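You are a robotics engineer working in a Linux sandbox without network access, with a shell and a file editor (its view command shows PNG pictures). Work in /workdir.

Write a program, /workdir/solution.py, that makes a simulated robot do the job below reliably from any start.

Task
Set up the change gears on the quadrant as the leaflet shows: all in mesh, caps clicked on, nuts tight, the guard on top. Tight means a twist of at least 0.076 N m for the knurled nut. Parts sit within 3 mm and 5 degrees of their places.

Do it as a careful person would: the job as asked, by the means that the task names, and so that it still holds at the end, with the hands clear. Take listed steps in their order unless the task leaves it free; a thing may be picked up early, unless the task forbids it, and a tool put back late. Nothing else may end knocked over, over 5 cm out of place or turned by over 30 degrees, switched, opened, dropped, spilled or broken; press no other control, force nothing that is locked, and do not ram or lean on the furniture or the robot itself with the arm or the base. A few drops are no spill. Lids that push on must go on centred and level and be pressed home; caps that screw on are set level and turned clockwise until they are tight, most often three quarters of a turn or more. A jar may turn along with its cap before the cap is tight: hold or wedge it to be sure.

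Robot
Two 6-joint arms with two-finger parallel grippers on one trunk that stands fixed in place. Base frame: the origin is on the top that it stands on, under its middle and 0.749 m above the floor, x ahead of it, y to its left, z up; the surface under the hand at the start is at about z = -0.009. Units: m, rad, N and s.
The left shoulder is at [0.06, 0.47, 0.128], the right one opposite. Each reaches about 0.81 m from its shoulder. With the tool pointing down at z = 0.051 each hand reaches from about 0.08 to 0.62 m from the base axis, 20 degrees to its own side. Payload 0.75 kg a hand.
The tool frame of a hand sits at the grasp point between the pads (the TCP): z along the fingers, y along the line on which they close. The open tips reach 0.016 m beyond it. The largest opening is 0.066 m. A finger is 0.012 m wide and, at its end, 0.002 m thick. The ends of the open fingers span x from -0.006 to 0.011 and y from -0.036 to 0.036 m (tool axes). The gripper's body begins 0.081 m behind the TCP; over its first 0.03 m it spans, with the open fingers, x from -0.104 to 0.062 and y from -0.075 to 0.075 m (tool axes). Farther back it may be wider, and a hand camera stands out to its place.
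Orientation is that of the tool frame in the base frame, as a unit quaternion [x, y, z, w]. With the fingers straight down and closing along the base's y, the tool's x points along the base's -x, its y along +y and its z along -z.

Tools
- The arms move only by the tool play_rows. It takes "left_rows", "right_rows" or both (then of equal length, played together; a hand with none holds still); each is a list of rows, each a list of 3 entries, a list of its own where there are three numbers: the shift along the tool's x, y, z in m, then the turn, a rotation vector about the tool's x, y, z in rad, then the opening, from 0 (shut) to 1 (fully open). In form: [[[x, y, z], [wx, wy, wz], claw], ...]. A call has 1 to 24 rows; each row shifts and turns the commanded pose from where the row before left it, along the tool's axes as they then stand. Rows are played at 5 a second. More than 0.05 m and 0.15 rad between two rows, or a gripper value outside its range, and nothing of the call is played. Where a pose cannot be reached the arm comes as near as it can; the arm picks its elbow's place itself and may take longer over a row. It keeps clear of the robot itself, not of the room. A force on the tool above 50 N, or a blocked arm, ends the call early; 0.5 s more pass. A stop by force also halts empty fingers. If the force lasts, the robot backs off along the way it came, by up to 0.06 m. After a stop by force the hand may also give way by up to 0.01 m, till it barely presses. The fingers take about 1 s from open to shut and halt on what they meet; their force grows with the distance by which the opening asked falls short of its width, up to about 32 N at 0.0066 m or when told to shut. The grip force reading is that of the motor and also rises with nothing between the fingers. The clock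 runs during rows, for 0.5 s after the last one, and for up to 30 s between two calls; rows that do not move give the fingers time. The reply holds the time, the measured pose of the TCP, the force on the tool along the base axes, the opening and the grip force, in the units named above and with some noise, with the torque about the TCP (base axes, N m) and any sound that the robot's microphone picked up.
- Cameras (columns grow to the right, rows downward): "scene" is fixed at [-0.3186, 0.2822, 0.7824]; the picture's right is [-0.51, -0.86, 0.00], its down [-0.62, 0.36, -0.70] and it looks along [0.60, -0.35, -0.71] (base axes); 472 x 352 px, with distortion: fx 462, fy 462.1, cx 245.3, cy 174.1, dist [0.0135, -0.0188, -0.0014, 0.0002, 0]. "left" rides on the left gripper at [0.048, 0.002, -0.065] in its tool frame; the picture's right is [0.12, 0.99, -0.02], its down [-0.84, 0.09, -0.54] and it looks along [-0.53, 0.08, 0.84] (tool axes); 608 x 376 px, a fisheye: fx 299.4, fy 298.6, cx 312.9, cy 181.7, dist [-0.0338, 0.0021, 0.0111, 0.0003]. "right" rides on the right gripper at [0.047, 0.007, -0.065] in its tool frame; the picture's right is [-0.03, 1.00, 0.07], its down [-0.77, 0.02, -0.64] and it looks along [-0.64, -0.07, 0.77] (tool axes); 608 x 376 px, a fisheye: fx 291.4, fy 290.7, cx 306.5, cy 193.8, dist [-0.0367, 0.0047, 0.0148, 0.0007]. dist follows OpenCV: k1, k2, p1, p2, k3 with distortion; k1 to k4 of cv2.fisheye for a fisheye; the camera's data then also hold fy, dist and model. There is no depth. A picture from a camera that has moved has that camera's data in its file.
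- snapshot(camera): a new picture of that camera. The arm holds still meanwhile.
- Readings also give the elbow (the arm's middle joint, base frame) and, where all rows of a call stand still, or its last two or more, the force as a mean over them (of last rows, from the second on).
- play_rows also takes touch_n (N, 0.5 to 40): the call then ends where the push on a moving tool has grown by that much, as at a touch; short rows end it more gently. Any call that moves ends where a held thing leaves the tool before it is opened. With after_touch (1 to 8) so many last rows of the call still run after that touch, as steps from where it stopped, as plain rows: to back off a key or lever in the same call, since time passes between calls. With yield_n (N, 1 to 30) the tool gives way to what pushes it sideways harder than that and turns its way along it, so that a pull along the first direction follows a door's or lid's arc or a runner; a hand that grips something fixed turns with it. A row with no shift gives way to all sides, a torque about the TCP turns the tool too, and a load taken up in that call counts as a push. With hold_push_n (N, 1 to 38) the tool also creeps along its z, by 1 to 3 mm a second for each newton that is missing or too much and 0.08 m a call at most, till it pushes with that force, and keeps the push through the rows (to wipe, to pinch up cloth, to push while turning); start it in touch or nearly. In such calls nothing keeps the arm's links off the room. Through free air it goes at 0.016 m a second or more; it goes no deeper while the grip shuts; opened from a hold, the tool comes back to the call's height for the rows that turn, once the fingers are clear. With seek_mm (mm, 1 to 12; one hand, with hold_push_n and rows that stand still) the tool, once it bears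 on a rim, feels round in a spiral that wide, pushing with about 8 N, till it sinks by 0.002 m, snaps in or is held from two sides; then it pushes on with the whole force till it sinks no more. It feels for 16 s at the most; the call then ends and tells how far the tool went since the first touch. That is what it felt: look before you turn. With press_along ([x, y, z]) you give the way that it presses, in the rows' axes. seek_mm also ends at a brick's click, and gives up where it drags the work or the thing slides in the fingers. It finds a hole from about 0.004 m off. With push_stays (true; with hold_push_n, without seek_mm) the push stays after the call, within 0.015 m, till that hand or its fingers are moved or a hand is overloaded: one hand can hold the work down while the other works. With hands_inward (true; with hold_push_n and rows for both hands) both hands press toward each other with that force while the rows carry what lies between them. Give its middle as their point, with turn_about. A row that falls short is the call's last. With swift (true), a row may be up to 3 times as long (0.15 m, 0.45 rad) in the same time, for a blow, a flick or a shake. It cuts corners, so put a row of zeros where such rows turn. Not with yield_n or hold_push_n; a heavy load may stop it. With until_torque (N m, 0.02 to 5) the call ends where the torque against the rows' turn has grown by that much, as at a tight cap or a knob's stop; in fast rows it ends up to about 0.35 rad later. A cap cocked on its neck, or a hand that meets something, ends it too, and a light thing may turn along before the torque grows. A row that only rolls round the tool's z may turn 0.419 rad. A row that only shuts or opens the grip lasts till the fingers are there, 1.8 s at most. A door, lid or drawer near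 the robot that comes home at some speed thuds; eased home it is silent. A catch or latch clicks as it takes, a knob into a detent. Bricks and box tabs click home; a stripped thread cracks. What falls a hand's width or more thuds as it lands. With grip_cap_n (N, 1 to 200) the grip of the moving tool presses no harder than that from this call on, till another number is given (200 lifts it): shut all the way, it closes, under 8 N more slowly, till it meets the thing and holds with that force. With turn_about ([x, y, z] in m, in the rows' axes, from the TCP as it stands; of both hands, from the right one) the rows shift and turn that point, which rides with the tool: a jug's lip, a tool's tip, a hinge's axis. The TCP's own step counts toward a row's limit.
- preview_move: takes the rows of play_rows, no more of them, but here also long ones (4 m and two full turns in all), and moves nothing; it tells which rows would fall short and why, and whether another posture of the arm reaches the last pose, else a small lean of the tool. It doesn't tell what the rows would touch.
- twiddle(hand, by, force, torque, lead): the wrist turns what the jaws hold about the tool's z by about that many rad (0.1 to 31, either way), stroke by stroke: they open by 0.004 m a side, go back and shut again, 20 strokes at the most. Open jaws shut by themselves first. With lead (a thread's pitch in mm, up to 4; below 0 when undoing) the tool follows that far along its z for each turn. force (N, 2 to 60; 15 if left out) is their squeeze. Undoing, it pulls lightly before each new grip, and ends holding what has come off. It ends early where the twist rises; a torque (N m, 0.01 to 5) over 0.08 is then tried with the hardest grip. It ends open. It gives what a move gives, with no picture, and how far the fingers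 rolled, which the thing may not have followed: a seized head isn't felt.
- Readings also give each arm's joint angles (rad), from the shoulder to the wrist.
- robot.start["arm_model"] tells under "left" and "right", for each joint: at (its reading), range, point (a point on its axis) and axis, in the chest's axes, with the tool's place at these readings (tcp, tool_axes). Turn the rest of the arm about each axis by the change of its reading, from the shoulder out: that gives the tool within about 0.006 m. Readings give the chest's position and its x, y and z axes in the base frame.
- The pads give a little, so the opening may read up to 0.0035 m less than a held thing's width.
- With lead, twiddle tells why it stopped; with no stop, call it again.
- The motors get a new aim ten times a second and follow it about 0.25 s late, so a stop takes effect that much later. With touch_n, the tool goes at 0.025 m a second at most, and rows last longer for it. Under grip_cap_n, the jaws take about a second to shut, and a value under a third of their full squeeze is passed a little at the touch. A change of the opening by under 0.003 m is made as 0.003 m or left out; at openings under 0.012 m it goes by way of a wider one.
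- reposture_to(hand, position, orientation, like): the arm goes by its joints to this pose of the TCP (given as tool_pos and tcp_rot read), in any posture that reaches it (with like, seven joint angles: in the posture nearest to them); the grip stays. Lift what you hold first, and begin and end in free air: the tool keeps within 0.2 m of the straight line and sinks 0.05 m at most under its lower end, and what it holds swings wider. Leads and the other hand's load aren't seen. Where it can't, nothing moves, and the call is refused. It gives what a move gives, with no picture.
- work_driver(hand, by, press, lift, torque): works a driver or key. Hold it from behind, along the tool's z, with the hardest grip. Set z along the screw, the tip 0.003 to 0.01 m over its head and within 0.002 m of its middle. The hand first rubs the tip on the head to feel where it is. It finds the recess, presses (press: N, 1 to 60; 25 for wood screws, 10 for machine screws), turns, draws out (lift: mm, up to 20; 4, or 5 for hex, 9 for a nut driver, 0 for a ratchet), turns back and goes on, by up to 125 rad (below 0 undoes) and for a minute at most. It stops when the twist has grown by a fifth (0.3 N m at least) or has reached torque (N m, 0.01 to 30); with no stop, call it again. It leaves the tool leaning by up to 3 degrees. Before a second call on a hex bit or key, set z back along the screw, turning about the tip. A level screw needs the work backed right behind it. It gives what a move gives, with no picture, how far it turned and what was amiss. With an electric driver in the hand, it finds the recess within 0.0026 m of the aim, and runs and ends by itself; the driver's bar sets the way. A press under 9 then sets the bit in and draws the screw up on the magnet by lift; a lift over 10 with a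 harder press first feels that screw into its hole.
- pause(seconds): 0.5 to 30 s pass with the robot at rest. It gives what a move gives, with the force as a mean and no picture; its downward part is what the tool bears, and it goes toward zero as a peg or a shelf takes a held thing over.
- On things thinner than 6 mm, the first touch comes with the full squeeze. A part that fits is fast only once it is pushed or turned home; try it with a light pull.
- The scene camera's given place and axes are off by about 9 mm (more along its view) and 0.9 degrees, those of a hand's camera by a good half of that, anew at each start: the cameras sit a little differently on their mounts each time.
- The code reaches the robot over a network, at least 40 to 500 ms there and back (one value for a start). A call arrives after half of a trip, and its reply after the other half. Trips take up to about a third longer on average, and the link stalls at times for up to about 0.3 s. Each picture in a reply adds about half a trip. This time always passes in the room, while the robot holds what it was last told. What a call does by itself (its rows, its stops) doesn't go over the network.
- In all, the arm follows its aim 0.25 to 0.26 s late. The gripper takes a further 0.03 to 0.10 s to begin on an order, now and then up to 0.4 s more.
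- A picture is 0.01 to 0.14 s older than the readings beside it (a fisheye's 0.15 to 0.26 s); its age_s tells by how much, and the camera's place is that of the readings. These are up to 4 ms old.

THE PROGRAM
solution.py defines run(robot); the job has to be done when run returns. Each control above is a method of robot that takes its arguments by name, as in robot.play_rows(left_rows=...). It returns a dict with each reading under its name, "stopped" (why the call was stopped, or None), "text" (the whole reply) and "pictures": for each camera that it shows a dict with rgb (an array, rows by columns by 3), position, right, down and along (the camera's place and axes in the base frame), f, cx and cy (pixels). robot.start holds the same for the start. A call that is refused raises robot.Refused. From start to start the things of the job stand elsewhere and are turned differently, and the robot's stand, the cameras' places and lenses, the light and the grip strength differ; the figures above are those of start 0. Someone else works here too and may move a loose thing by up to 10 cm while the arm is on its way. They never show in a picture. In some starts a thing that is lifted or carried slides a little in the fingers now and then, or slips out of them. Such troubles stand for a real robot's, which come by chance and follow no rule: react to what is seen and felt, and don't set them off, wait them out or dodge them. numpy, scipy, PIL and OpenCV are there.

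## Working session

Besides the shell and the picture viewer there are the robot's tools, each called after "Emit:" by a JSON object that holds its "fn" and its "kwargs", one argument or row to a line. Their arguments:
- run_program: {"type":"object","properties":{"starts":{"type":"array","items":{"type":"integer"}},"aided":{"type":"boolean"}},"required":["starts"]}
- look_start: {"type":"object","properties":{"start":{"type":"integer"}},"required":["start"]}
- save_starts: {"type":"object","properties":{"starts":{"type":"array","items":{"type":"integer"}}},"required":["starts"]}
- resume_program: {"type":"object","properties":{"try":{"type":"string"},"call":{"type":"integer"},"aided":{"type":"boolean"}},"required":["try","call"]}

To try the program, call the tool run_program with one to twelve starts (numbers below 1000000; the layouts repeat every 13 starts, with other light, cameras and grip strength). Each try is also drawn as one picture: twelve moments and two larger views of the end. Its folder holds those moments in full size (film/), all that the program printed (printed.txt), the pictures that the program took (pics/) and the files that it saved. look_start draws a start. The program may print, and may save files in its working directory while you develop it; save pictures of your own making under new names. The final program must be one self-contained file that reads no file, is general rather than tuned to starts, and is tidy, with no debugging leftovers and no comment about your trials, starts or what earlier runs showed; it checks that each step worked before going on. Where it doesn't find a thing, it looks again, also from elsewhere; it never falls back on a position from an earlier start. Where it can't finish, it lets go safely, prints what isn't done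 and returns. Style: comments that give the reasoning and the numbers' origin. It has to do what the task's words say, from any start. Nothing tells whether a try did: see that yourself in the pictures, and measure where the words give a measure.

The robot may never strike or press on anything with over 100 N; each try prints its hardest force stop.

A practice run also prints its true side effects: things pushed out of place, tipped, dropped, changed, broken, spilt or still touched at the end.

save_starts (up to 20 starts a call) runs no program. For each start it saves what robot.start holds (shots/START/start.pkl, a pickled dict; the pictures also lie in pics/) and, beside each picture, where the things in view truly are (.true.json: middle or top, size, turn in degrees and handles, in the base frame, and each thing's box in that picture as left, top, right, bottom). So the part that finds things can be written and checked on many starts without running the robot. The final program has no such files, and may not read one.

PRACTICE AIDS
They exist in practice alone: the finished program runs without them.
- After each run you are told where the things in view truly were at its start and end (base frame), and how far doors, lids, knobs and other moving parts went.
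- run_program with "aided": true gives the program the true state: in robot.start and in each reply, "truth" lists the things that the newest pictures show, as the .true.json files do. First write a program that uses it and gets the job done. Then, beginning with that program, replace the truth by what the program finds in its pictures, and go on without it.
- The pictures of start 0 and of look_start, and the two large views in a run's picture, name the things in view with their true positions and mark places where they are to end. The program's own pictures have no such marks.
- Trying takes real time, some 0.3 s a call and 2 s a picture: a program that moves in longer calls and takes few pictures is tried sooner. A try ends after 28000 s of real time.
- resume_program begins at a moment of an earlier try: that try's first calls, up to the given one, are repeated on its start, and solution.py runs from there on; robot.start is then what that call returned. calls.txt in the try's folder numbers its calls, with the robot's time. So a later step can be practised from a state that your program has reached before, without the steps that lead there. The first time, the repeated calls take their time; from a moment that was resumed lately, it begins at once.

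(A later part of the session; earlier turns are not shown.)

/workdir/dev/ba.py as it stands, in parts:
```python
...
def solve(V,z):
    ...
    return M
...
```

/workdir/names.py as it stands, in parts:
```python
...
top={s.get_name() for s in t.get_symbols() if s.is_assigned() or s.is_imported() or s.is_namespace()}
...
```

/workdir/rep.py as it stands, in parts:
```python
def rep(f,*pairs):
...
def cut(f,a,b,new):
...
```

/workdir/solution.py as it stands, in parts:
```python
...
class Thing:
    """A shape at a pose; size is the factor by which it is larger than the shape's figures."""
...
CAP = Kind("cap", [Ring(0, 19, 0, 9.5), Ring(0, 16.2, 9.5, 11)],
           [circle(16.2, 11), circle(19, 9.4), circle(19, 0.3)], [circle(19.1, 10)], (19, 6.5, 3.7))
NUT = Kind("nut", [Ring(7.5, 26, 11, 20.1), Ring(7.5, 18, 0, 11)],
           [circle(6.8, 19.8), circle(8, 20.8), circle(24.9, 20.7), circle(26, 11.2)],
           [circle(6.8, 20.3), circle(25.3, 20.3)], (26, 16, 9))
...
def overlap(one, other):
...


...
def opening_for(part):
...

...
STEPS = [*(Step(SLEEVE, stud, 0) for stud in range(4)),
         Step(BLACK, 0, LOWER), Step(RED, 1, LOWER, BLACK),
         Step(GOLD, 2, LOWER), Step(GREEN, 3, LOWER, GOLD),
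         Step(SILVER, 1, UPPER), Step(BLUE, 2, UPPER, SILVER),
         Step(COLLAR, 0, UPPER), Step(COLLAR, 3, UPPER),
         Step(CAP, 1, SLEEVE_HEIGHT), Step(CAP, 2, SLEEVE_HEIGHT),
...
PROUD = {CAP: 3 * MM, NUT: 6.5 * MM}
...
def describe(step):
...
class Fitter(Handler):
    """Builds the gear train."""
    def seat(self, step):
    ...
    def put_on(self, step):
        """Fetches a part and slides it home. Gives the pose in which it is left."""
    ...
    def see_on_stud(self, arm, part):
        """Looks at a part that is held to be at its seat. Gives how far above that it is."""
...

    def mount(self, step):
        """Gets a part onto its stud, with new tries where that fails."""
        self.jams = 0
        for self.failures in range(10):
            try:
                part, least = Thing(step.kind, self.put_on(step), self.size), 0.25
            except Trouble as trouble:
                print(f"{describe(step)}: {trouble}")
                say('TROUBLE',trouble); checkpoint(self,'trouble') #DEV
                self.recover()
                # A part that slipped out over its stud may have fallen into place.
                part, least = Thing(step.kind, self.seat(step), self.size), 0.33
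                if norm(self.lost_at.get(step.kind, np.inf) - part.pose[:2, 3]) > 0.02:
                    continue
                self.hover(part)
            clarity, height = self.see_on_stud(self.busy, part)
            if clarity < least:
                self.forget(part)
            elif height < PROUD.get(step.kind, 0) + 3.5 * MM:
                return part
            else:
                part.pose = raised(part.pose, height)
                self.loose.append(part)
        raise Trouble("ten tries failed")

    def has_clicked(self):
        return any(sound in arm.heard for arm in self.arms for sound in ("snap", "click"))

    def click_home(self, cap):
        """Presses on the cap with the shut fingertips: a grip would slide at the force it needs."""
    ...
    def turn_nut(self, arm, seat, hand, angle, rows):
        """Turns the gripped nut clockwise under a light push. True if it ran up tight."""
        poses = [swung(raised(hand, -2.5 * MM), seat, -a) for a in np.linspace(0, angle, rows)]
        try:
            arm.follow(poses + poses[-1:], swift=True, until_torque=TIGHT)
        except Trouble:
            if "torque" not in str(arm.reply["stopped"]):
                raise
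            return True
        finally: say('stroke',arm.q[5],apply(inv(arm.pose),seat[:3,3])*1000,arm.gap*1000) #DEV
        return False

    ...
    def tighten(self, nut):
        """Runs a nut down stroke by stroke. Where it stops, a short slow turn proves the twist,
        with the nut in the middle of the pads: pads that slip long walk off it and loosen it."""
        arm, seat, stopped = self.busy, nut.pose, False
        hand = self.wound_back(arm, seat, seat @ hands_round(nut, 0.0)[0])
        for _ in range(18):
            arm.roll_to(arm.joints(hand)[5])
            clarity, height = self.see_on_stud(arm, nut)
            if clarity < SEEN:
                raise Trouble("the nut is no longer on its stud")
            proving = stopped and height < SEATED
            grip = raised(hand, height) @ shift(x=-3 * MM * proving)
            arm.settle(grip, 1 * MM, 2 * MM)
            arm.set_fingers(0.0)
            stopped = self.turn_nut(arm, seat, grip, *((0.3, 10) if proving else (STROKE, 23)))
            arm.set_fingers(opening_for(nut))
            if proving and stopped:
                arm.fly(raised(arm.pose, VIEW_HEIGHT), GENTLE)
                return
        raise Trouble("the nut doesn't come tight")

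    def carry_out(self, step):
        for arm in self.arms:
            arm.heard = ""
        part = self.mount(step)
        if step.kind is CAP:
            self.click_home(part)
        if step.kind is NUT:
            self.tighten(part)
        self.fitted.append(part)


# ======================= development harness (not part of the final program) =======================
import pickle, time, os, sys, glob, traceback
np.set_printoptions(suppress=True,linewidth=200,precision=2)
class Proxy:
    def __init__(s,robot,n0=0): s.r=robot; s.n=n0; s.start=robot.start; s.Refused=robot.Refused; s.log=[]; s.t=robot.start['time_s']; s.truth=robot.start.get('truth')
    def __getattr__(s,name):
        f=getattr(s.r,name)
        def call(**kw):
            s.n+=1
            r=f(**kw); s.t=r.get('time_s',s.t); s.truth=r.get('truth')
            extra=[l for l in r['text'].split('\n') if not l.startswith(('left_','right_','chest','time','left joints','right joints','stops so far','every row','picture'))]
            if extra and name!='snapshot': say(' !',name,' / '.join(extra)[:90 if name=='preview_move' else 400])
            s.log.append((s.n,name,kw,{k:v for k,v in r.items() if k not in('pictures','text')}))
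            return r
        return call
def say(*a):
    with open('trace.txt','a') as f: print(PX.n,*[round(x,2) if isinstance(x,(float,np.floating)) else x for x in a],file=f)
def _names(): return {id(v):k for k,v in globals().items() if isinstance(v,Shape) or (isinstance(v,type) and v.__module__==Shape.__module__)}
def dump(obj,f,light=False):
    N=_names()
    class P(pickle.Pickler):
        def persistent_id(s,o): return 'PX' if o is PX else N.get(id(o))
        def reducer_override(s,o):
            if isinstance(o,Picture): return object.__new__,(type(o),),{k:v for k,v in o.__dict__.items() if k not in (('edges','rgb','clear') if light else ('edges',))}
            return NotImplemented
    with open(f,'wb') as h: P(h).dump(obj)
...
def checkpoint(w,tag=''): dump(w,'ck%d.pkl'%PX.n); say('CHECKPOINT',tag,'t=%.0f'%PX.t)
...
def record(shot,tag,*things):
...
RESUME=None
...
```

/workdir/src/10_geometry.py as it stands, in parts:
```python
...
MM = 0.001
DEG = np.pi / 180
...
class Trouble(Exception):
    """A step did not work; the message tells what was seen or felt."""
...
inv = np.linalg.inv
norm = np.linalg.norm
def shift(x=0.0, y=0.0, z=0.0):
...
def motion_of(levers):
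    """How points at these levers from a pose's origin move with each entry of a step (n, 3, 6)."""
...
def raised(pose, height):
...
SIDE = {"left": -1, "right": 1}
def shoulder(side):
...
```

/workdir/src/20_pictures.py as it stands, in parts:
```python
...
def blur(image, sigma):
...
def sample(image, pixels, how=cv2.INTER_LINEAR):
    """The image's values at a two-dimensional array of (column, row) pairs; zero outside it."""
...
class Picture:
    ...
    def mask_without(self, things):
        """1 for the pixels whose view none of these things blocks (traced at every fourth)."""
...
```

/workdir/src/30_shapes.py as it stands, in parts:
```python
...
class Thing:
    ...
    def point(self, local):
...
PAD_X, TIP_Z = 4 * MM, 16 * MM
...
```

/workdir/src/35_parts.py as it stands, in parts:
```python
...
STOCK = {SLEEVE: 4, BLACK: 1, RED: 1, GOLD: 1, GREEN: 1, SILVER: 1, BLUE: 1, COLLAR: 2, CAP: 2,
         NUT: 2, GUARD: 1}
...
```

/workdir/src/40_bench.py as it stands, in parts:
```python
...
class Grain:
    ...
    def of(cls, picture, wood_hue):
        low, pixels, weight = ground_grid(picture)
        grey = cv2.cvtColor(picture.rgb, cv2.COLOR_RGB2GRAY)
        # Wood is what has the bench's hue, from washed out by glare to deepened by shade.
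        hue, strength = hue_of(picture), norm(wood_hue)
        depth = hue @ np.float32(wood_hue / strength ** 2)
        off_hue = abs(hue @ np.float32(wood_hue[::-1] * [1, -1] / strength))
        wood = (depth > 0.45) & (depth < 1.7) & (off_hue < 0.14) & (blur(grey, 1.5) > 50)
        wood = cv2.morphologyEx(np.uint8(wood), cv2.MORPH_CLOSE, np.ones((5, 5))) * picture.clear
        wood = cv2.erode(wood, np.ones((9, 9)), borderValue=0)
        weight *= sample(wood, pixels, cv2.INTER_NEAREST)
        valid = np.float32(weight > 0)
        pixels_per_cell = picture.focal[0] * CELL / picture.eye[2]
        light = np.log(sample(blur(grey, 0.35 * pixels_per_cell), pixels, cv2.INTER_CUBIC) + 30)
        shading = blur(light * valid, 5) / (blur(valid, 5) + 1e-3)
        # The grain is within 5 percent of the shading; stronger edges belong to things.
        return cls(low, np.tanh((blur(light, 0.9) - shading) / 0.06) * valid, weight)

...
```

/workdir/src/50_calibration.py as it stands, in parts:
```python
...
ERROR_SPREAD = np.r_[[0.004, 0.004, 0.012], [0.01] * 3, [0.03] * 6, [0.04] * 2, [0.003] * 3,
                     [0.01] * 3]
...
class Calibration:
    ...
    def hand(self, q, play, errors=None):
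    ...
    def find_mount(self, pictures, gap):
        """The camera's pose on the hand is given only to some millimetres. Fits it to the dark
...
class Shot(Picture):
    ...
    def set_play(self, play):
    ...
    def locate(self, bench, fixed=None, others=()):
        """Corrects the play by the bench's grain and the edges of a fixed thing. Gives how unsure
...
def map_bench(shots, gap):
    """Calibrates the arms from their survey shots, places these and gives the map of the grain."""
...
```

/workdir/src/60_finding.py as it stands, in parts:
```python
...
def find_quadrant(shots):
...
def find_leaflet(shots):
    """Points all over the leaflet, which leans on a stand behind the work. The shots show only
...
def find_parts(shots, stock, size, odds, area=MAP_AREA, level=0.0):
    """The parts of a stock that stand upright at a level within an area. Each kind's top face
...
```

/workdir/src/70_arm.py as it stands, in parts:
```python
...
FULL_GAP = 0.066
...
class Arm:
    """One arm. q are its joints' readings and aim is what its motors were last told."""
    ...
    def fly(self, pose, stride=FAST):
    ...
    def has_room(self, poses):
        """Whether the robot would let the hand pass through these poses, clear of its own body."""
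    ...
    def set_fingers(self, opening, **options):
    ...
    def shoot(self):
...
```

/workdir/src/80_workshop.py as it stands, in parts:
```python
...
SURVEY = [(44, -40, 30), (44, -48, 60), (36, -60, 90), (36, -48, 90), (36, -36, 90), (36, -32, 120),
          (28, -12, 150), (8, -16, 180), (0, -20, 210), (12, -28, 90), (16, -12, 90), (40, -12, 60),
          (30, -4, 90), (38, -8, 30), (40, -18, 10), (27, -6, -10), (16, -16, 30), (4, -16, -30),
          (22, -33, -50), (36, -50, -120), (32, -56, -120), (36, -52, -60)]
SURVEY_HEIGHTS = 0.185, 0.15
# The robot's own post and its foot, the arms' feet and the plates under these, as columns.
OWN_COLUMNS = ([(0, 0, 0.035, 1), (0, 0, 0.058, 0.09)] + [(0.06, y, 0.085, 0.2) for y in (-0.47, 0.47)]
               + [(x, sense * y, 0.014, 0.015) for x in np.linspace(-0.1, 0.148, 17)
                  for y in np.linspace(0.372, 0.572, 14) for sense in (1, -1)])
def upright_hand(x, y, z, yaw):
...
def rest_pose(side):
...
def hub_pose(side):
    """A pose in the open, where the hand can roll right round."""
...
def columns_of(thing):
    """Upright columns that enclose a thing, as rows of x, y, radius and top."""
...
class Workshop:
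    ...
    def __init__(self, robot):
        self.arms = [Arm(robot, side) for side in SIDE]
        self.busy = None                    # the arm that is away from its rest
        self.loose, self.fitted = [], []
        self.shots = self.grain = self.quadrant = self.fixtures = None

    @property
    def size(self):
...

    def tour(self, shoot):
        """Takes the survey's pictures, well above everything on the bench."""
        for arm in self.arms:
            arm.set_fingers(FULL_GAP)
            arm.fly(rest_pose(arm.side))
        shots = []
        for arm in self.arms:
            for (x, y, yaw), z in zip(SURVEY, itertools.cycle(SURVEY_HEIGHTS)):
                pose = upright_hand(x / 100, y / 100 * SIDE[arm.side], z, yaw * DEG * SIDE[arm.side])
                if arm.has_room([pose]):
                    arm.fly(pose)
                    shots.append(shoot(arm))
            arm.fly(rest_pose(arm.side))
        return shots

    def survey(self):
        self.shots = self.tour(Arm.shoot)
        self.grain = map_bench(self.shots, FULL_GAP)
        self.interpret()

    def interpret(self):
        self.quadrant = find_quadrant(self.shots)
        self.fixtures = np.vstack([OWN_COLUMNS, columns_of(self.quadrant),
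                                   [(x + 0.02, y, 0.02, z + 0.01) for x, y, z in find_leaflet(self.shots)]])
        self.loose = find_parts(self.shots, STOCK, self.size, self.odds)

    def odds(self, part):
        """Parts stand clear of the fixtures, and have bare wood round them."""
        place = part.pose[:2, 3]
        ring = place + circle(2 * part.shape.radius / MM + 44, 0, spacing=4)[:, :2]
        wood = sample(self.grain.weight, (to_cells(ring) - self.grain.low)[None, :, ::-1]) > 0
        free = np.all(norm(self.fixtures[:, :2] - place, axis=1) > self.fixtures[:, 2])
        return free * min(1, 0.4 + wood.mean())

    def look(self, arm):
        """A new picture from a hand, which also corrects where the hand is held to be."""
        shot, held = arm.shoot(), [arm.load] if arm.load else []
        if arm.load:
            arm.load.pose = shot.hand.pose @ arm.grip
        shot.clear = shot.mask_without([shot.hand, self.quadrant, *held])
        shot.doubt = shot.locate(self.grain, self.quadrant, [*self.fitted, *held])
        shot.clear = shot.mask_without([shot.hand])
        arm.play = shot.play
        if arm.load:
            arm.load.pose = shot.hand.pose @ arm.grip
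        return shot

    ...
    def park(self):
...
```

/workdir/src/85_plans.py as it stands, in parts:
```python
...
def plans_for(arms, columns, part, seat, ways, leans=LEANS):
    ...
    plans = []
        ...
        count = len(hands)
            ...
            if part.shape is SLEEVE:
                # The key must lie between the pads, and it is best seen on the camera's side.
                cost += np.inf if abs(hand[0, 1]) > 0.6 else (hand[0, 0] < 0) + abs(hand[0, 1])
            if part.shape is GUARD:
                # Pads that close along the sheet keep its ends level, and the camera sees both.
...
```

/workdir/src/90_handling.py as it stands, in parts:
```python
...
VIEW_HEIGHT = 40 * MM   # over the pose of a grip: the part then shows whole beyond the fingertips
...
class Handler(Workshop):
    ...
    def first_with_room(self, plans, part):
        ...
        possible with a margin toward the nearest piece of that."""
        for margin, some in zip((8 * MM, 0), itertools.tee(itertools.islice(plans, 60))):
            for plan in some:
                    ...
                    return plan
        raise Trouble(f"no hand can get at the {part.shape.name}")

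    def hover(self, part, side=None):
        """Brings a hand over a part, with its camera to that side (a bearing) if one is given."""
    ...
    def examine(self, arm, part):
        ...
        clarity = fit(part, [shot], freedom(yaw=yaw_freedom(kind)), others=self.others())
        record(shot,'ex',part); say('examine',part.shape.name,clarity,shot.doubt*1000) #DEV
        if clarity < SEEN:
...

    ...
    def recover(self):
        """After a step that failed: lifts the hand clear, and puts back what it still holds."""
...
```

```bash
cd /workdir && cat src/50_calibration.py src/10_geometry.py
```

```text
# ------------------------------------------------------------------------------------------------
# Where a hand truly is
# ------------------------------------------------------------------------------------------------

# How large an arm's lasting errors may be: the pose of its foot, the joints' zeros, the sag of
# shoulder and elbow for each metre of lever, and the pose of the hand on the wrist.
ERROR_SPREAD = np.r_[[0.004, 0.004, 0.012], [0.01] * 3, [0.03] * 6, [0.04] * 2, [0.003] * 3,
                     [0.01] * 3]
# The play changes from move to move: one figure for each joint, then a step of the hand for
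# whatever the joints don't explain.
PLAY_SPREAD = np.r_[0.003, 0.003, 0.004, 0.006, 0.006, 0.012, [0.0005] * 3, [0.002] * 3]


class Calibration:
    """Turns an arm's joint readings into the true pose of its hand in the bench frame."""

    def __init__(self, side, start):
        self.side = side
        self.errors = np.zeros(len(ERROR_SPREAD))
        given = Picture(start["pictures"][side]).pose
        self.mount = inv(forward(side, read_joints(side, start))) @ given
        self.wood_hue = None

    def ends(self, errors):
        """The poses that come before and after the nominal arm."""
        foot = shift(*shoulder(self.side))
        return nudged(foot, errors[:6]) @ inv(foot), nudged(np.eye(4), errors[14:])

    @staticmethod
    def bend(q, errors):
        """By how much the joints truly differ from their readings."""
        outer = FOREARM * np.sin(q[1] + q[2])
        whole = outer + UPPER_ARM * np.sin(q[1] + CRANK)
        return errors[6:12] + [0, errors[12] * whole, errors[13] * outer, 0, 0, 0]

    def hand(self, q, play, errors=None):
        errors = self.errors if errors is None else errors
        foot, wrist = self.ends(errors)
        pose = foot @ forward(self.side, q + self.bend(q, errors) + play[:6]) @ wrist
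        return nudged(pose, play[6:])

    def joints(self, hand, play):
        """The readings at which the hand has this pose."""
        foot, wrist = self.ends(self.errors)
        q = inverse(self.side, inv(foot) @ nudged(hand, -play[6:]) @ inv(wrist)) - play[:6]
        return q - self.bend(q - self.bend(q, self.errors), self.errors)

    def find_mount(self, pictures, gap):
        """The camera's pose on the hand is given only to some millimetres. Fits it to the dark
        fingers, which stand out alone in the mean of many pictures."""
        view = copy.copy(pictures[0])
        light = np.log(blur(np.mean([p.rgb.mean(2) for p in pictures], 0), 0.6) + 40)
        hand, given = Thing(Shape([], [fingers(gap).edges]), np.eye(4)), self.mount
        stiffness = np.diag(np.repeat([0.005, 0.005], 3) ** -2.0)
        for reach in (40, 30, 30, 20, 12, 8, 5, 3, 2, 2):
            view.pose = self.mount
            points, normals = hand.outline(view)
            offsets = np.arange(-reach - 1, reach + 1.1, 0.25)
            pixels = view.project(points)
            rise = np.diff(sample(light, pixels[:, None] + normals[:, None] * offsets[:, None],
                                  cv2.INTER_CUBIC))
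            edges = pixels + normals * (offsets[smooth_rows(rise).argmax(1)] + 0.125)[:, None]
            for _ in range(4):
                misses = ((view.project(points) - edges) * normals).sum(1, keepdims=True)
                rows = -normals[:, None] @ view.flow(points) @ motion_of(points - view.eye)
                matrix, vector = robust_sums(misses, rows, reach / 5)
                vector += stiffness @ step_between(given, view.pose)
                view.pose = nudged(view.pose, -np.linalg.solve(matrix + stiffness, vector))
            self.mount = view.pose


class Shot(Picture):
    """A picture with the arm's readings, from which its pose is worked out."""

    def __init__(self, data, calibration, q, gap, play):
        super().__init__(data)
        self.calibration, self.q = calibration, q
        self.hand = Thing(fingers(gap), None)
        self.set_play(play)

    def set_play(self, play):
        self.play = play
        self.hand.pose = self.calibration.hand(self.q, play)
        self.pose = self.hand.pose @ self.calibration.mount

    def play_rows(self):
        known = self.calibration
        return jacobian(lambda play: known.hand(self.q, play) @ known.mount, self.play)

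    def error_rows(self):
        known = self.calibration
        return jacobian(lambda e: known.hand(self.q, self.play, e) @ known.mount, known.errors)

    def grain(self):
        return Grain.of(self, self.calibration.wood_hue)

    def locate(self, bench, fixed=None, others=()):
        """Corrects the play by the bench's grain and the edges of a fixed thing. Gives how unsure
        the place of the fingertips stays."""
        if self.clear is None:
            self.clear = self.mask_without([self.hand])
        chain, expected = self.play_rows(), self.play
        stiffness = np.diag(PLAY_SPREAD ** -2)
        for reach, tolerances in [(14, [4, 2, 1, 0.5]), (3, [0.5, 0.3]), (2, [0.25, 0.25])]:
            if reach > 2:
                grain = self.grain()
                here, there, trust = grain.match(grain.marks(200), bench, reach)
                pixels = self.project(here)
            edges = fixed and reach < 4 and Edges(self, fixed, [self.hand, *others], reach)
            for tolerance in tolerances:
                points, rows = bench_motion(self, pixels)
                misses = (trust @ (points - there[:, :2])[..., None])[..., 0]
                matrix, vector = robust_sums(misses, trust @ rows, tolerance * MM)
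                if edges:
                    more = edges.sums(-motion_of(edges.points() - self.eye), 2 * tolerance)
                    matrix, vector = matrix + more[0], vector + more[1]
                doubt = inv(chain.T @ matrix @ chain + stiffness)
                self.set_play(self.play - doubt @ (chain.T @ vector
                                                   + stiffness @ (self.play - expected)))
        tips = motion_of(self.hand.point([[0, 0, TIP_Z]]) - self.eye)[0] @ chain
        return np.sqrt(np.trace(tips @ doubt @ tips.T))


def tie_points(shots, reach, partners):
    """Marks of the grain that pairs of shots share: the shots' numbers, the pixels, the trust."""
    grains = [shot.grain() for shot in shots]
    marks = [grain.marks(120) for grain in grains]
    ties = []
    for i, grain in enumerate(grains):
        overlap = [0 if other is grain else sum(other.around(m, 0) is not None for m in marks[i][::3])
                   for other in grains]
        for j in np.argsort(overlap)[::-1][:partners]:
            here, there, trust = grain.match(marks[i], grains[j], reach)
            if j != i and len(here) >= 4:
                ties.append((i, j, shots[i].project(here), shots[j].project(there), trust))
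    return ties


def adjust(shots, ties, tolerances):
    """Bundle adjustment: finds the arms' errors and each shot's play with which the shots agree
    about the tie points. Gives the median of what disagreement is left."""
    arms = list(dict.fromkeys(shot.calibration for shot in shots))
    first_play = len(arms) * len(ERROR_SPREAD)
    spread = np.r_[np.tile(ERROR_SPREAD, len(arms)), np.tile(PLAY_SPREAD, len(shots))]
    error_rows = [np.kron([arm is shot.calibration for arm in arms], shot.error_rows())
                  for shot in shots]
    chain = np.hstack([np.vstack(error_rows), block_diag(*[shot.play_rows() for shot in shots])])
    for tolerance in tolerances:
        matrix, vector, left = np.zeros((6 * len(shots),) * 2), np.zeros(6 * len(shots)), []
        for i, j, pixels_i, pixels_j, trust in ties:
            points_i, rows_i = bench_motion(shots[i], pixels_i)
            points_j, rows_j = bench_motion(shots[j], pixels_j)
            misses, rows = points_i - points_j, np.dstack([rows_i, -rows_j])
            # Misses count as angles; else the best fit would shrink the whole scene.
            rows[..., [2, 8]] -= misses[..., None] / (shots[i].eye[2] + shots[j].eye[2])
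            sums = robust_sums((trust @ misses[..., None])[..., 0], trust @ rows, tolerance)
            index = np.r_[6 * i:6 * i + 6, 6 * j:6 * j + 6]
            matrix[np.ix_(index, index)] += sums[0]
            vector[index] += sums[1]
            left += list(norm(misses, axis=1))
        state = np.concatenate([arm.errors for arm in arms] + [shot.play for shot in shots])
        state -= np.linalg.solve(chain.T @ matrix @ chain + np.diag(spread ** -2),
                                 chain.T @ vector + state / spread ** 2)
        for arm, errors in zip(arms, state[:first_play].reshape(len(arms), -1)):
            arm.errors = errors
        for shot, play in zip(shots, state[first_play:].reshape(len(shots), -1)):
            shot.set_play(play)
    return np.median(left)


def map_bench(shots, gap):
    """Calibrates the arms from their survey shots, places these and gives the map of the grain."""
    for arm in {shot.calibration for shot in shots}:
        own = [shot for shot in shots if shot.calibration is arm]
        arm.find_mount(own, gap)
        for shot in own:
            shot.set_play(shot.play)
        clear = own[0].mask_without([own[0].hand])
        arm.wood_hue = np.median([hue_of(shot)[clear > 0][::50] for shot in own], (0, 1))
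        for shot in own:
            shot.clear = clear
    for reach, partners, tolerances in [(45, 8, [10, 10, 5, 5, 2, 2, 1, 1]),
                                        (14, 8, [3, 2, 1, 1, 0.5, 0.5]),
                                        (4, 14, [0.6, 0.4, 0.3, 0.3])]:
        left = adjust(shots, tie_points(shots, reach, partners), np.array(tolerances) * MM)
    if left > 0.8 * MM:
        raise Trouble(f"the survey's pictures disagree about the bench by {left / MM:.1f} mm")
    return Grain.merged(shot.grain() for shot in shots)
import collections
import contextlib
import copy
import functools
import itertools

import cv2
import numpy as np
from scipy.linalg import block_diag
from scipy.ndimage import gaussian_filter1d
from scipy.spatial import ConvexHull
from scipy.spatial.transform import Rotation

MM = 0.001
DEG = np.pi / 180
UP = np.array([[0.0, 0.0, 1.0]])


class Trouble(Exception):
    """A step did not work; the message tells what was seen or felt."""


# ------------------------------------------------------------------------------------------------
# Poses (4 x 4 matrices) and the arms' nominal kinematics
# ------------------------------------------------------------------------------------------------

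inv = np.linalg.inv
norm = np.linalg.norm


def shift(x=0.0, y=0.0, z=0.0):
    pose = np.eye(4)
    pose[:3, 3] = x, y, z
    return pose


def turn(x=0.0, y=0.0, z=0.0):
    """The pose that turns by this rotation vector."""
    pose = np.eye(4)
    pose[:3, :3] = cv2.Rodrigues(np.array([x, y, z], float))[0]
    return pose


def rotvec(pose):
    return Rotation.from_matrix(pose[:3, :3]).as_rotvec()


def nudged(pose, step):
    """The pose shifted by step[:3] and turned about its own origin by step[3:] (outer axes)."""
    out = turn(*step[3:]) @ pose
    out[:3, 3] = pose[:3, 3] + step[:3]
    return out


def step_between(old, new):
    """The step for which nudged(old, step) is new."""
    return np.r_[new[:3, 3] - old[:3, 3], rotvec(new[:3, :3] @ old[:3, :3].T)]


def apply(pose, points):
    return np.asarray(points, float) @ pose[:3, :3].T + pose[:3, 3]


def motion_of(levers):
    """How points at these levers from a pose's origin move with each entry of a step (n, 3, 6)."""
    turning = np.cross(np.eye(3)[None], levers[:, None]).transpose(0, 2, 1)
    return np.concatenate([np.broadcast_to(np.eye(3), turning.shape), turning], 2)


def raised(pose, height):
    return shift(z=height) @ pose


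def swung(pose, axis, angle):
    """A pose turned about the z axis of another."""
    return axis @ turn(z=angle) @ inv(axis) @ pose


def wrap(angle, period=2 * np.pi):
    return (angle + period / 2) % period - period / 2


def bearing(vector):
    return np.arctan2(vector[1], vector[0])


def yaw_of(pose):
    return bearing(pose[:, 0])


def tilt_of(pose):
    return np.arccos(np.clip(pose[2, 2], -1, 1))


# A hand with this turn points down, with its camera behind it (toward -x) and looking along +x.
DOWN = turn(y=np.pi)

# Link lengths from the joints' points in robot.start["arm_model"]. The upper arm is cranked: the
# line from shoulder to elbow leads the shoulder's reading by CRANK.
UPPER_ARM, CRANK, FOREARM, WRIST_TO_TCP = 0.30585, 0.19595, 0.3, 0.19974
SIDE = {"left": -1, "right": 1}


def shoulder(side):
    return np.array([0.06, -0.47 * SIDE[side], 0.128])


def elbow_pose(side, q):
    return (shift(*shoulder(side)) @ turn(z=SIDE[side] * q[0]) @ turn(y=q[1] + CRANK)
            @ shift(z=UPPER_ARM) @ turn(y=q[2] - CRANK))


def forward(side, q):
    """The TCP's pose at these angles of waist, shoulder, elbow, forearm roll, wrist and roll."""
    sense = SIDE[side]
    return (elbow_pose(side, q) @ shift(z=FOREARM) @ turn(z=sense * q[3]) @ turn(y=q[4])
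            @ turn(z=sense * q[5]) @ shift(z=WRIST_TO_TCP))


def inverse(side, pose):
    """The elbow-up joint angles for a pose of the TCP; out of reach, those of a stretched arm."""
    sense = SIDE[side]
    wrist = pose[:3, 3] - pose[:3, 2] * WRIST_TO_TCP - shoulder(side)
    cosine = (wrist @ wrist - UPPER_ARM ** 2 - FOREARM ** 2) / (2 * UPPER_ARM * FOREARM)
    bend = np.arccos(np.clip(cosine, -1, 1))
    lean = (np.arctan2(norm(wrist[:2]), wrist[2])
            - np.arctan2(FOREARM * np.sin(bend), UPPER_ARM + FOREARM * np.cos(bend)))
    rest = (turn(z=bearing(wrist)) @ turn(y=lean + bend)).T @ pose
    return np.array([sense * bearing(wrist), lean - CRANK, bend + CRANK,
                     sense * bearing(rest[:, 2]), tilt_of(rest),
                     sense * np.arctan2(rest[2, 1], -rest[2, 0])])


def jacobian(function, x):
    """The steps of a pose-valued function for a unit change in each entry of x (6, n)."""
    here = function(x)
    return np.array([step_between(here, function(x + d)) for d in np.eye(len(x)) * 1e-5]).T / 1e-5


def read_joints(side, reply):
    """Joint angles from a reply. They are rounded to 1 mrad (0.5 mm at the hand), so they are
    sharpened with the places of TCP and elbow, which are read to 0.1 mm."""
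    q = np.delete(np.array(reply[side + "_joint angles"], float), 2)
    read = shift(*reply[side + "_tool_pos"])
    read[:3, :3] = Rotation.from_quat(reply[side + "_tcp_rot"]).as_matrix()
    rows = np.vstack([jacobian(lambda x: forward(side, x), q),
                      jacobian(lambda x: elbow_pose(side, x), q)[:3], np.eye(6)])
    gaps = np.r_[step_between(forward(side, q), read),
                 reply[side + "_elbow"] - elbow_pose(side, q)[:3, 3], np.zeros(6)]
    noise = np.repeat([1e-4, 7e-4, 1e-4, 4e-4, 4e-4], 3)
    return q + np.linalg.lstsq(rows / noise[:, None], gaps / noise, rcond=None)[0]
```

```bash
cd /workdir && cat src/20_pictures.py src/30_shapes.py rep.py
```

```text
# ------------------------------------------------------------------------------------------------
# Pictures
# ------------------------------------------------------------------------------------------------

LENS_RIM = 299  # px from the optical centre; the fisheyes' pictures are black from 305 px on


def blur(image, sigma):
    return cv2.GaussianBlur(np.asarray(image, np.float32), (0, 0), sigma)


def sample(image, pixels, how=cv2.INTER_LINEAR):
    """The image's values at a two-dimensional array of (column, row) pairs; zero outside it."""
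    return cv2.remap(image, np.ascontiguousarray(pixels, np.float32), None, how)


def doubled(vectors):
    """Unit vectors of twice the angle: the same for an edge whichever of its sides is lighter."""
    angle = 2 * bearing(vectors.T)
    return np.c_[np.cos(angle), np.sin(angle)]


def edge_field(rgb, sigma, faint):
    """The doubled normal of the edge at each pixel, shortened to half at a faint contrast."""
    image = blur(rgb, sigma)
    dx, dy = (cv2.Sobel(image, -1, *order, scale=1 / 8) for order in ((1, 0), (0, 1)))
    cos, sin = (cv2.transform(a, np.ones((1, 3)) / 3) for a in (dx * dx - dy * dy, 2 * dx * dy))
    length = cv2.magnitude(cos, sin) + faint ** 2
    return cv2.merge([cos / length, sin / length])


def smooth_rows(table):
    return cv2.GaussianBlur(table, (9, 1), 2)


class Picture:
    """A picture of a hand camera. pose is the camera's, with x right, y down and z ahead."""

    def __init__(self, data):
        self.rgb = np.asarray(data["rgb"], np.uint8)
        self.focal = np.array([data["f"], data["fy"]])
        self.centre = np.array([data["cx"], data["cy"]])
        self.warp = np.r_[data["dist"][::-1], 1.0]
        left, _, right = np.linalg.svd(np.transpose([data["right"], data["down"], data["along"]]))
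        self.pose = shift(*data["position"])
        self.pose[:3, :3] = left @ right
        self.clear = None  # 1 where a pixel shows the room, not the hand or the lens's rim

    @property
    def eye(self):
        return self.pose[:3, 3]

    def edges(self):
        return edge_field(self.rgb, 0.8, 5)

    def project(self, points):
        seen = (points - self.eye) @ self.pose[:3, :3]
        aside = np.hypot(seen[..., 0], seen[..., 1]) + 1e-12
        angle = np.arctan2(aside, seen[..., 2])
        gain = angle * np.polyval(self.warp, np.minimum(angle, 1.4) ** 2) / aside
        return seen[..., :2] * gain[..., None] * self.focal + self.centre

    def flow(self, points):
        """How the pixels of points move as these move along x, y and z (n, 2, 3)."""
        moved = self.project(points[:, None] + np.eye(3) * 1e-6)
        return (moved - self.project(points)[:, None]).transpose(0, 2, 1) / 1e-6

    def rays(self, pixels):
        flat = (pixels - self.centre) / self.focal
        radius = norm(flat, axis=-1, keepdims=True) + 1e-12
        table = np.linspace(0, 1.5, 600)
        angle = np.interp(radius, table * np.polyval(self.warp, table ** 2), table)
        local = np.concatenate([flat * np.sin(angle) / radius, np.cos(angle)], -1)
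        return local @ self.pose[:3, :3].T

    def on_bench(self, pixels):
        rays = self.rays(pixels)
        return self.eye - rays * self.eye[2] / rays[..., 2:]

    def in_lens(self, pixels, margin=0):
        size = self.rgb.shape[1::-1]
        return ((norm(pixels - self.centre, axis=-1) < LENS_RIM - margin)
                & (pixels >= margin).all(-1) & (pixels < np.subtract(size, margin + 1)).all(-1))

    def mask_without(self, things):
        """1 for the pixels whose view none of these things blocks (traced at every fourth)."""
        rows, columns = self.rgb.shape[:2]
        pixels = np.dstack(np.meshgrid(np.arange(1.5, columns, 4), np.arange(1.5, rows, 4)))
        far = self.eye + self.rays(pixels).reshape(-1, 3)
        free = self.in_lens(pixels)
        for thing in things:
            free &= ~thing.hides(self.eye, far).reshape(free.shape)
        free = cv2.erode(np.uint8(free), np.ones((3, 3)))
        return cv2.resize(free, (columns, rows), interpolation=cv2.INTER_NEAREST)

    def find_edges(self, points, normals, reach):
        """Looks up to reach pixels to both sides of each point's edge. Gives the pixels of the
        likeliest true edges and their contrast in grey levels a pixel (0 where there is none)."""
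        if not len(points):
            return np.zeros((0, 2)), np.zeros(0)
        offsets = np.arange(-reach - 1, reach + 1.1, 0.25)
        pixels = self.project(points)
        across = pixels[:, None] + normals[:, None] * offsets[:, None]
        along = (normals[:, ::-1] * [-1, 1])[:, None]
        rgb = np.float32(self.rgb)
        colours = sum(sample(rgb, across + along * a, cv2.INTER_CUBIC) for a in (-1, 0, 1)) / 3
        slope = norm(smooth_rows(np.diff(colours, axis=1)), axis=2) * 4 / np.sqrt(3)
        before, here, after = slope[:, :-2], slope[:, 1:-1], slope[:, 2:]
        offsets = offsets[1:-2] + 0.125 + 0.125 * (after - before) / (
            abs(2 * here - before - after) + 1e-6)
        contrast = here * (here > before) * (here >= after) * (abs(offsets) < reach)
        best = (np.arange(len(points)),
                (contrast / (contrast + 25) * np.exp(-(offsets / reach) ** 2)).argmax(1))
        found = np.where(contrast[best] > 0, offsets[best], 0)
        return pixels + normals * found[:, None], contrast[best]


# ------------------------------------------------------------------------------------------------
# Shapes: solids that hide what lies behind them, and the edges by which a camera knows them
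# ------------------------------------------------------------------------------------------------

GRAZE = 0.15 * MM  # a line of sight may cut this deep into a solid, so that none hides its own edges


def path(corners, closed=True, spacing=1.0, trim=0.0):
    """Samples along straight edges between corners (in mm), as rows of point and direction."""
    corners = np.array(corners, float)
    ends = np.roll(corners, -1, 0) if closed else corners[1:]
    rows = []
    for start, end in zip(corners, ends):
        length = norm(end - start)
        count = max(1, round((length - 2 * trim) / spacing))
        along = trim + (np.arange(count) + 0.5) * (length - 2 * trim) / count
        way = (end - start) / length
        rows += [np.r_[(start + way * a) * MM, way] for a in along]
    return np.array(rows)


def circle(diameter, z, x=0.0, y=0.0, span=(0.0, 2 * np.pi), spacing=1.0):
    count = max(3, round((span[1] - span[0]) * diameter / 2 / spacing))
    angle = span[0] + (np.arange(count) + 0.5) * (span[1] - span[0]) / count
    outward = np.c_[np.cos(angle), np.sin(angle), np.zeros(count)]
    return np.c_[([x, y, z] + outward * diameter / 2) * MM, np.cross([0, 0, 1], outward)]


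class Block:
    """A convex solid, given by its corners in mm."""

    def __init__(self, corners):
        self.faces = np.unique(ConvexHull(np.array(corners) * MM).equations.round(9), axis=0)

    def hides(self, eye, points):
        outside = self.faces[:, :3] @ eye + self.faces[:, 3] + GRAZE
        rate = (points - eye) @ self.faces[:, :3].T + 1e-15
        crossing = -outside / rate
        return np.where(rate < 0, crossing, 0).max(1) < np.where(rate > 0, crossing, 1).min(1)

    def flanks(self, eye):
        return np.zeros((0, 6))


class Ring:
    """An upright tube, or with no bore a cylinder; diameters and heights in mm."""

    def __init__(self, bore, diameter, low, high, x=0.0, y=0.0, outlined=True):
        self.inner, self.outer = bore / 2 * MM, diameter / 2 * MM
        self.levels, self.middle = np.array([low, high]) * MM, np.array([x, y]) * MM
        self.outlined = outlined

    def hides(self, eye, points):
        start, way = eye[:2] - self.middle, points - eye + 1e-12
        ends = np.sort((self.levels + [GRAZE, -GRAZE] - eye[2]) / way[:, 2:], 1).clip(0, 1)
        closest = np.clip(-way[:, :2] @ start / (way[:, :2] ** 2).sum(1), *ends.T)
        radii = norm(start + np.c_[ends, closest][..., None] * way[:, None, :2], axis=2)
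        return ((ends[:, 0] < ends[:, 1]) & (radii.min(1) < self.outer - GRAZE)
                & (radii.max(1) > self.inner + GRAZE))

    def flanks(self, eye):
        """The two upright lines along which the wall turns away from the eye."""
        toward = eye[:2] - self.middle
        heights = np.arange(self.levels[0] + MM, self.levels[1] - 0.5 * MM, MM)
        if not self.outlined or norm(toward) < 2 * self.outer:
            return np.zeros((0, 6))
        angles = bearing(toward) + np.array([1, -1]) * np.arccos(self.outer / norm(toward))
        feet = self.middle + self.outer * np.c_[np.cos(angles), np.sin(angles)]
        return np.array([[*foot, z, 0, 0, 1] for foot in feet for z in heights]).reshape(-1, 6)


class Shape:
    teeth = 0

    def __init__(self, solids, edges):
        self.solids, self.edges = solids, np.vstack(edges)


class Thing:
    """A shape at a pose; size is the factor by which it is larger than the shape's figures."""

    def __init__(self, shape, pose, size=1.0):
        self.shape, self.pose, self.size = shape, pose, size

    def point(self, local):
        return apply(self.pose, np.asarray(local) * self.size)

    def local(self, points):
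        return (points - self.pose[:3, 3]) @ self.pose[:3, :3] / self.size

    def hides(self, eye, points):
        eye, points = self.local(eye), self.local(points)
        return np.any([solid.hides(eye, points) for solid in self.shape.solids], 0)

    def outline(self, picture, others=()):
        """The points of its edges that the picture shows, and the edges' normals in the picture."""
        eye = self.local(picture.eye)
        edges = np.vstack([self.shape.edges] + [solid.flanks(eye) for solid in self.shape.solids])
        points = self.point(edges[:, :3])
        pixels = picture.project(points)
        along = picture.project(self.point(edges[:, :3] + 1e-5 * edges[:, 3:])) - pixels
        seen = picture.in_lens(pixels, 3)
        for thing in {self, *others}:
            seen[seen] = ~thing.hides(picture.eye, points[seen])
        normals = along[:, ::-1] * [-1, 1] / (norm(along, axis=1, keepdims=True) + 1e-12)
        return points[seen], normals[seen]


class Edges:
    """The edges of a thing, each paired with the likeliest edge of a picture within reach px."""

    def __init__(self, picture, thing, others, reach):
        self.picture, self.thing = picture, thing
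        points, self.normals = thing.outline(picture, others)
        self.local = thing.local(points)
        self.pixels, contrast = picture.find_edges(points, self.normals, reach)
        # Grain and noise reach about 4 grey levels a pixel.
        self.weight = contrast ** 2 / (contrast ** 2 + 6 ** 2)

    def points(self):
        return self.thing.point(self.local)

    def misses(self):
        return ((self.picture.project(self.points()) - self.pixels) * self.normals).sum(1)

    def sums(self, motion, tolerance):
        """The normal equations for unknowns that move the points so against the camera."""
        rows = self.normals[:, None] @ self.picture.flow(self.points()) @ motion
        return robust_sums(self.misses()[:, None], rows, tolerance, self.weight)

    def agreement(self):
        """For each point, up to 1, how well the picture bears its edge out. Edges that run across
        it count against it, so that busy print is like nothing; but from afar, teeth are a blur."""
        close = self.weight * np.exp(-self.misses() ** 2)
        if not len(close) or self.thing.shape.teeth and self.picture.eye[2] > 0.18:
            return close
        seen = sample(self.picture.edges, self.pixels[None])[0]
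        return close * (seen * doubled(self.normals)).sum(1) / (norm(seen, axis=1) + 1e-6)


def robust_sums(misses, rows, tolerance, weight=1.0):
    """The normal equations' matrix and vector for misses (n, k) that change by rows (n, k, m).
    Misses beyond the tolerance count less and less (Geman-McClure)."""
    weight = weight / (tolerance + (misses ** 2).sum(1) / tolerance)
    rows = (rows * weight[:, None, None]).reshape(-1, rows.shape[2])
    return rows.T @ rows, rows.T @ (misses * weight[:, None]).ravel()


# The fingers in the tool frame, fitted to their silhouettes in the hand cameras: x, the distance
# outward from the pad, and z, in mm.
PAD_X, TIP_Z = 4 * MM, 16 * MM
FINGER_OUTLINE = [(16.8, 18.5, -22), (9.4, 1.5, 16), (9.4, 0, 16), (-0.6, 0, 16), (-22.8, 6.1, -45)]
FINGER_BLADE = FINGER_OUTLINE + [(20, 4, -36), (20, 25, -36), (-22.8, 28, -45)]
FINGER_ROOT = [(x, out, z) for x, z in [(20, -36), (28, -43), (30, -52), (24, -62), (-30, -62),
                                        (-20, -38)] for out in (5, 28)]


def fingers(gap):
    """The shape of the hand at this opening."""
    solids = [Block([(x, y, z) for x in (-45, 22) for y in (-80, 80) for z in (-62, -80)])]
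    edges = []
    for sense in (1, -1):
        blade, root, line = ((np.array(corners) + [0, gap / 2 / MM, 0]) * [1, sense, 1]
                             for corners in (FINGER_BLADE, FINGER_ROOT, FINGER_OUTLINE))
        solids += [Block(blade), Block(root)]
        edges += [path(line[i:i + 2][::sense], False, 2.5, 1.5) for i in (0, 2, 3)]
    return Shape(solids, edges)
def rep(f,*pairs):
    import glob
    f=glob.glob('/workdir/src/'+f+'*')[0]; s=open(f).read()
    for a,b in zip(pairs[::2],pairs[1::2]):
        assert s.count(a)==1,(s.count(a),a)
        s=s.replace(a,b)
    open(f,'w').write(s)
def cut(f,a,b,new):
    import glob
    f=glob.glob('/workdir/src/'+f+'*')[0]; s=open(f).read()
    assert s.count(a)==1,(s.count(a),a)
    i=s.index(a); j=s.index(b,i+1) if b else len(s)
    open(f,'w').write(s[:i]+new+s[j:])
```

```bash
cd /workdir && cat > /tmp/e.py <<'E'
from rep import *
rep('85','''                # The key must lie between the pads, and it is best seen on the camera's side.
                cost += np.inf if abs(hand[0, 1]) > 0.6 else (hand[0, 0] < 0) + abs(hand[0, 1])
''','''                # The key had better not meet a pad, and it is best seen on the camera's side.
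                cost += 6 if abs(hand[0, 1]) > 0.6 else (hand[0, 0] < 0) + abs(hand[0, 1])
''')
rep('40','''        light = np.log(sample(blur(grey, 0.35 * pixels_per_cell), pixels, cv2.INTER_CUBIC) + 30)
''','''        grey = sample(blur(grey, 0.35 * pixels_per_cell), pixels, cv2.INTER_CUBIC)
        light = np.log(grey.clip(0) + 30)
''')
cut('90','        for margin, some in zip((8 * MM, 0)','        raise Trouble(f"no hand can get','''        for margin, some in zip((8 * MM, 0), itertools.tee(plans)):
            refused = set()
            for plan in itertools.takewhile(lambda _: len(refused) < 30, some):
                arm, pose = plan.arm, part.pose @ plan.hand
                if (arm, pose.tobytes()) in refused:
                    continue
                if arm is not self.busy:
                    self.park()
                inward = min(-pose[:2, 3], shoulder(arm.side)[:2] - pose[:2, 3], key=norm)
                nearer = shift(*inward * margin / norm(inward)) @ pose
                if arm.has_room([hub_pose(arm.side), raised(nearer, 2 * VIEW_HEIGHT), nearer]):
                    return plan
                refused.add((arm, pose.tobytes()))
''')
cut('80','    def tour(self, shoot):','    def odds(self, part):','''    def tour(self, shoot):
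        """Takes pictures all over the bench, from well above all that stands on it. The next tour
        takes each from the other height."""
        for arm in self.arms:
            arm.set_fingers(FULL_GAP)
            arm.fly(rest_pose(arm.side))
        shots, self.tours = [], self.tours + 1
        for arm in self.arms:
            sense = SIDE[arm.side]
            for count, (x, y, yaw) in enumerate(SURVEY, self.tours):
                z = SURVEY_HEIGHTS[count % 2]
                pose = upright_hand(x / 100, sense * y / 100, z, sense * yaw * DEG)
                if arm.has_room([pose]):
                    arm.fly(pose)
                    shots.append(shoot(arm))
            arm.fly(rest_pose(arm.side))
        return shots

    def survey(self):
        """Calibrates the arms, maps the bench and finds what stands on it."""
        for _ in range(3):
            try:
                shots = self.tour(Arm.shoot)
                self.shots = shots #DEV
                self.grain = map_bench(shots, FULL_GAP)
                self.quadrant = find_quadrant(shots)
                leaflet = [(x + 0.02, y, 0.02, z + 0.01) for x, y, z in find_leaflet(shots)]
            except Trouble as trouble:
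                print(f"survey: {trouble}")
                continue
            self.fixtures = np.vstack([OWN_COLUMNS, columns_of(self.quadrant), leaflet])
            self.loose = find_parts(shots, STOCK, self.size, self.odds)
            return
        raise Trouble("three surveys failed")

''')
rep('80','SURVEY_HEIGHTS = 0.185, 0.15','SURVEY_HEIGHTS = 0.15, 0.185',
'        self.shots = self.grain = self.quadrant = self.fixtures = None\n','        self.grain = self.quadrant = self.fixtures = None\n        self.tours = 0\n',
'        shot.doubt = shot.locate(','        shot.locate(')
rep('50','''        """Corrects the play by the bench's grain and the edges of a fixed thing. Gives how unsure
        the place of the fingertips stays."""
        if self.clear is None:
            self.clear = self.mask_without([self.hand])
''','''        """Corrects the play by the bench's grain and by the edges of a fixed thing."""
''','def locate(self, bench, fixed=None, others=()):','def locate(self, bench, fixed, others):','edges = fixed and reach < 4 and','edges = reach < 4 and',
'''                doubt = inv(chain.T @ matrix @ chain + stiffness)
                self.set_play(self.play - doubt @ (chain.T @ vector
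                                                   + stiffness @ (self.play - expected)))
        tips = motion_of(self.hand.point([[0, 0, TIP_Z]]) - self.eye)[0] @ chain
        return np.sqrt(np.trace(tips @ doubt @ tips.T))
''','''                matrix = chain.T @ matrix @ chain + stiffness
                vector = chain.T @ vector + stiffness @ (self.play - expected)
                self.set_play(self.play - np.linalg.solve(matrix, vector))
''','''        arm.find_mount(own, gap)
''','''        arm.errors = np.zeros(len(ERROR_SPREAD))
        arm.find_mount(own, gap)
''')
rep('90',",shot.doubt*1000) #DEV",") #DEV")
E
python /tmp/e.py 2>&1 || PYTHONPATH=/workdir python /tmp/e.py; grep -n "lost_at" src/*; python slides.py 24 2>&1 | tail -20
```

```text
src/90_handling.py:17:        self.lost_at = {}       # for each kind, where one was last seen before it went missing
src/90_handling.py:60:        self.lost_at[part.shape] = part.pose[:2, 3]
src/90_handling.py:133:        if not known() and kind in self.lost_at and self.failures < 3:
src/90_handling.py:134:            place = self.lost_at[kind]
src/95_job.py:164:                if norm(self.lost_at.get(step.kind, np.inf) - part.pose[:2, 3]) > 0.02:
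024_start0 73 217sle(-0,-1,0°|-0,-1,5°) 222sle(-0,-1,5°|-0,-1,1°) 368sle(2,-2,1°|0,0,3°) 373sle(3,-2,2°|0,0,1°) 420sle(3,-3,1°|0,0,2°) 424sle(2,-3,3°|0,0,0°) 476sle(2,-3,1°|0,0,2°) 481sle(2,-3,3°|0,0,0°) 520sle(2,-3,2°|1,-0,5°) 544sle(1,-2,0°|1,-1,4°) 549sle(2,-2,4°|1,-0,1°) 587sle(2,-3,1°|0,1,3°) 592sle(2,-2,3°|0,1,0°) 635sle(3,-3,1°|1,0,4°)
024_start3 52 220sle(-0,-1,0°|-3,3,1°) 225sle(0,-0,1°|-3,3,1°) 269sle(-1,-1,3°|-3,3,2°) 274sle(-2,-1,4°|-3,3,0°) 308sle(-2,-1,0°|-4,1,0°) 327sle(-0,-0,0°|-1,-1,5°) 333sle(0,-1,4°|-0,-1,0°) 795col(-1,-4,0°|-0,-1,0°) 893cap(-1,-1,0°|-0,-1,9°) 898cap(-1,-1,9°|-0,-1,1°) 915cap(-1,-0,9°|-0,-1,1°) 1195nut(-0,-2,1°|-1,-1,1°)
024_start4 50
024_start6 40 169sle(-0,-1,1°|-1,2,5°) 174sle(-1,-1,4°|-1,2,0°) 240sle(0,0,0°|-0,1,4°) 246sle(0,-1,4°|-0,1,1°) 295sle(-0,-1,0°|-1,1,4°) 301sle(-0,-1,4°|-1,2,0°) 347sle(-1,-1,0°|-3,2,1°) 485bla(1,0,180°|-0,0,1°) 491bla(0,1,180°|0,0,0°) 511bla(-0,-0,180°|0,0,0°) 843col(-1,-3,16°|-1,-2,15°) 849col(-1,-3,2°|-1,-3,1°) 880col(-1,-4,6°|-1,-4,5°) 886col(-1,-5,2°|-1,-4,0°)
```

```bash
cd /workdir && cat > /tmp/e.py <<'E'
from rep import *
cut('95','    def mount(self, step):','    def has_clicked(self):','''    def is_seated(self, part, least):
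        """Whether a part shows at its seat with at least this clarity. One that hangs above its
        seat counts as a loose one again."""
        clarity, height = self.see_on_stud(self.busy, part)
        self.last_seen[part.shape] = part.pose[:2, 3]
        self.loose = [other for other in self.loose if not overlap(part, other)]
        hangs = height > PROUD.get(part.shape, 0) + 3.5 * MM
        if clarity > least and hangs:
            self.loose.append(Thing(part.shape, raised(part.pose, height), part.size))
        return clarity > least and not hangs

    def mount(self, step):
        """Gets a part onto its stud and sees that it is there."""
        part = Thing(step.kind, self.seat(step), self.size)
        # The last try may have left one there, or one that slipped out has fallen into place.
        if norm(self.last_seen.get(step.kind, np.inf) - part.pose[:2, 3]) < 0.02:
            self.hover(part)
            if self.is_seated(part, 0.33):
                return part
        part.pose = self.put_on(step)
        if not self.is_seated(part, 0.25):
            raise Trouble("it isn't seen in its place")
        return part

''')
cut('95','    def carry_out(self, step):',None,'''    def carry_out(self, step):
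        """Does a step, with new tries where it fails."""
        self.jams = 0
        for arm in self.arms:
            arm.heard = ""
        for self.failures in range(10):
            try:
                part = self.mount(step)
                if step.kind is CAP:
                    self.click_home(part)
                if step.kind is NUT:
                    self.tighten(part)
                self.fitted.append(part)
                return
            except Trouble as trouble:
                print(f"{describe(step)}: {trouble}")
                say('TROUBLE',trouble); checkpoint(self,'trouble') #DEV
                self.recover()
        raise Trouble("ten tries of a step failed")


def run(robot):
    fitter = Fitter(robot)
    try:
        fitter.survey()
        for step in STEPS:
            fitter.carry_out(step)
        print("The gears are set up, with the caps clicked on, the nuts tight and the guard on top.")
    except Trouble as trouble:
        left = ", ".join(describe(step) for step in STEPS[len(fitter.fitted):])
        print(f"Giving up, as {trouble}. Not done: {left}.")
    try:
        fitter.park()
    except Trouble as trouble:
        print(f"The hand is not back at its rest: {trouble}")
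''')
rep('95','''        arm, seat, stopped = self.busy, nut.pose, False
''','''        arm, seat, stopped = self.busy, nut.pose, False
        arm.opening = opening_for(nut)
''','''            except Trouble as trouble:
                say('RETRY',trouble) #DEV
''','''            except Trouble:
                say('RETRY',sys.exception()) #DEV
''')
E
PYTHONPATH=/workdir python /tmp/e.py; sed -i 's/self\.lost_at/self.last_seen/g' src/90_handling.py; PYTHONPATH=/workdir python -c "
from rep import *
rep('90','self.last_seen = {}       # for each kind, where one was last seen before it went missing','self.last_seen = {}     # for each kind, where to look for one that is missing')"
cat > dev/full.py <<'E'
def main(robot,w):
    global W
    if not w: W=w=Fitter(robot); w.survey(); dump(w,'survey.pkl'); w.shots=None; checkpoint(w); say([(p.shape.name[:4],round(float(p.clarity),2)) for p in w.loose],w.size)
    else:
        for k,v in dict(last_seen=w.__dict__.get('lost_at',{}),tours=1,jams=0,failures=0).items(): w.__dict__.setdefault(k,v)
        if open(glob.glob('/workdir/runs/%s*/trace.txt'%RESUME[0])[0]).read().count('%d CHECKPOINT trouble'%RESUME[1]): W=w; w.recover()
    W=w
    for step in STEPS[len(w.fitted):][:globals().get('LIMIT',99)]:
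        say('STEP',describe(step)); w.carry_out(step); checkpoint(w)
    w.park(); print('DONE')
E
cat > fin <<'E'
#!/bin/bash
cd /workdir; cat src/[0-9]*.py | grep -v '#DEV' > solution.py; python -m py_compile solution.py; wc solution.py; grep -n 'say(\|record(\|checkpoint' solution.py
E
chmod +x fin; ./fin; python names.py solution.py | grep -v 'unused local'; awk 'length>100' solution.py | wc -l; ./mk dev/full.py
```

```text
  2129  13135 104531 solution.py
unused globals {'run', '_'}
unused methods []
18
```

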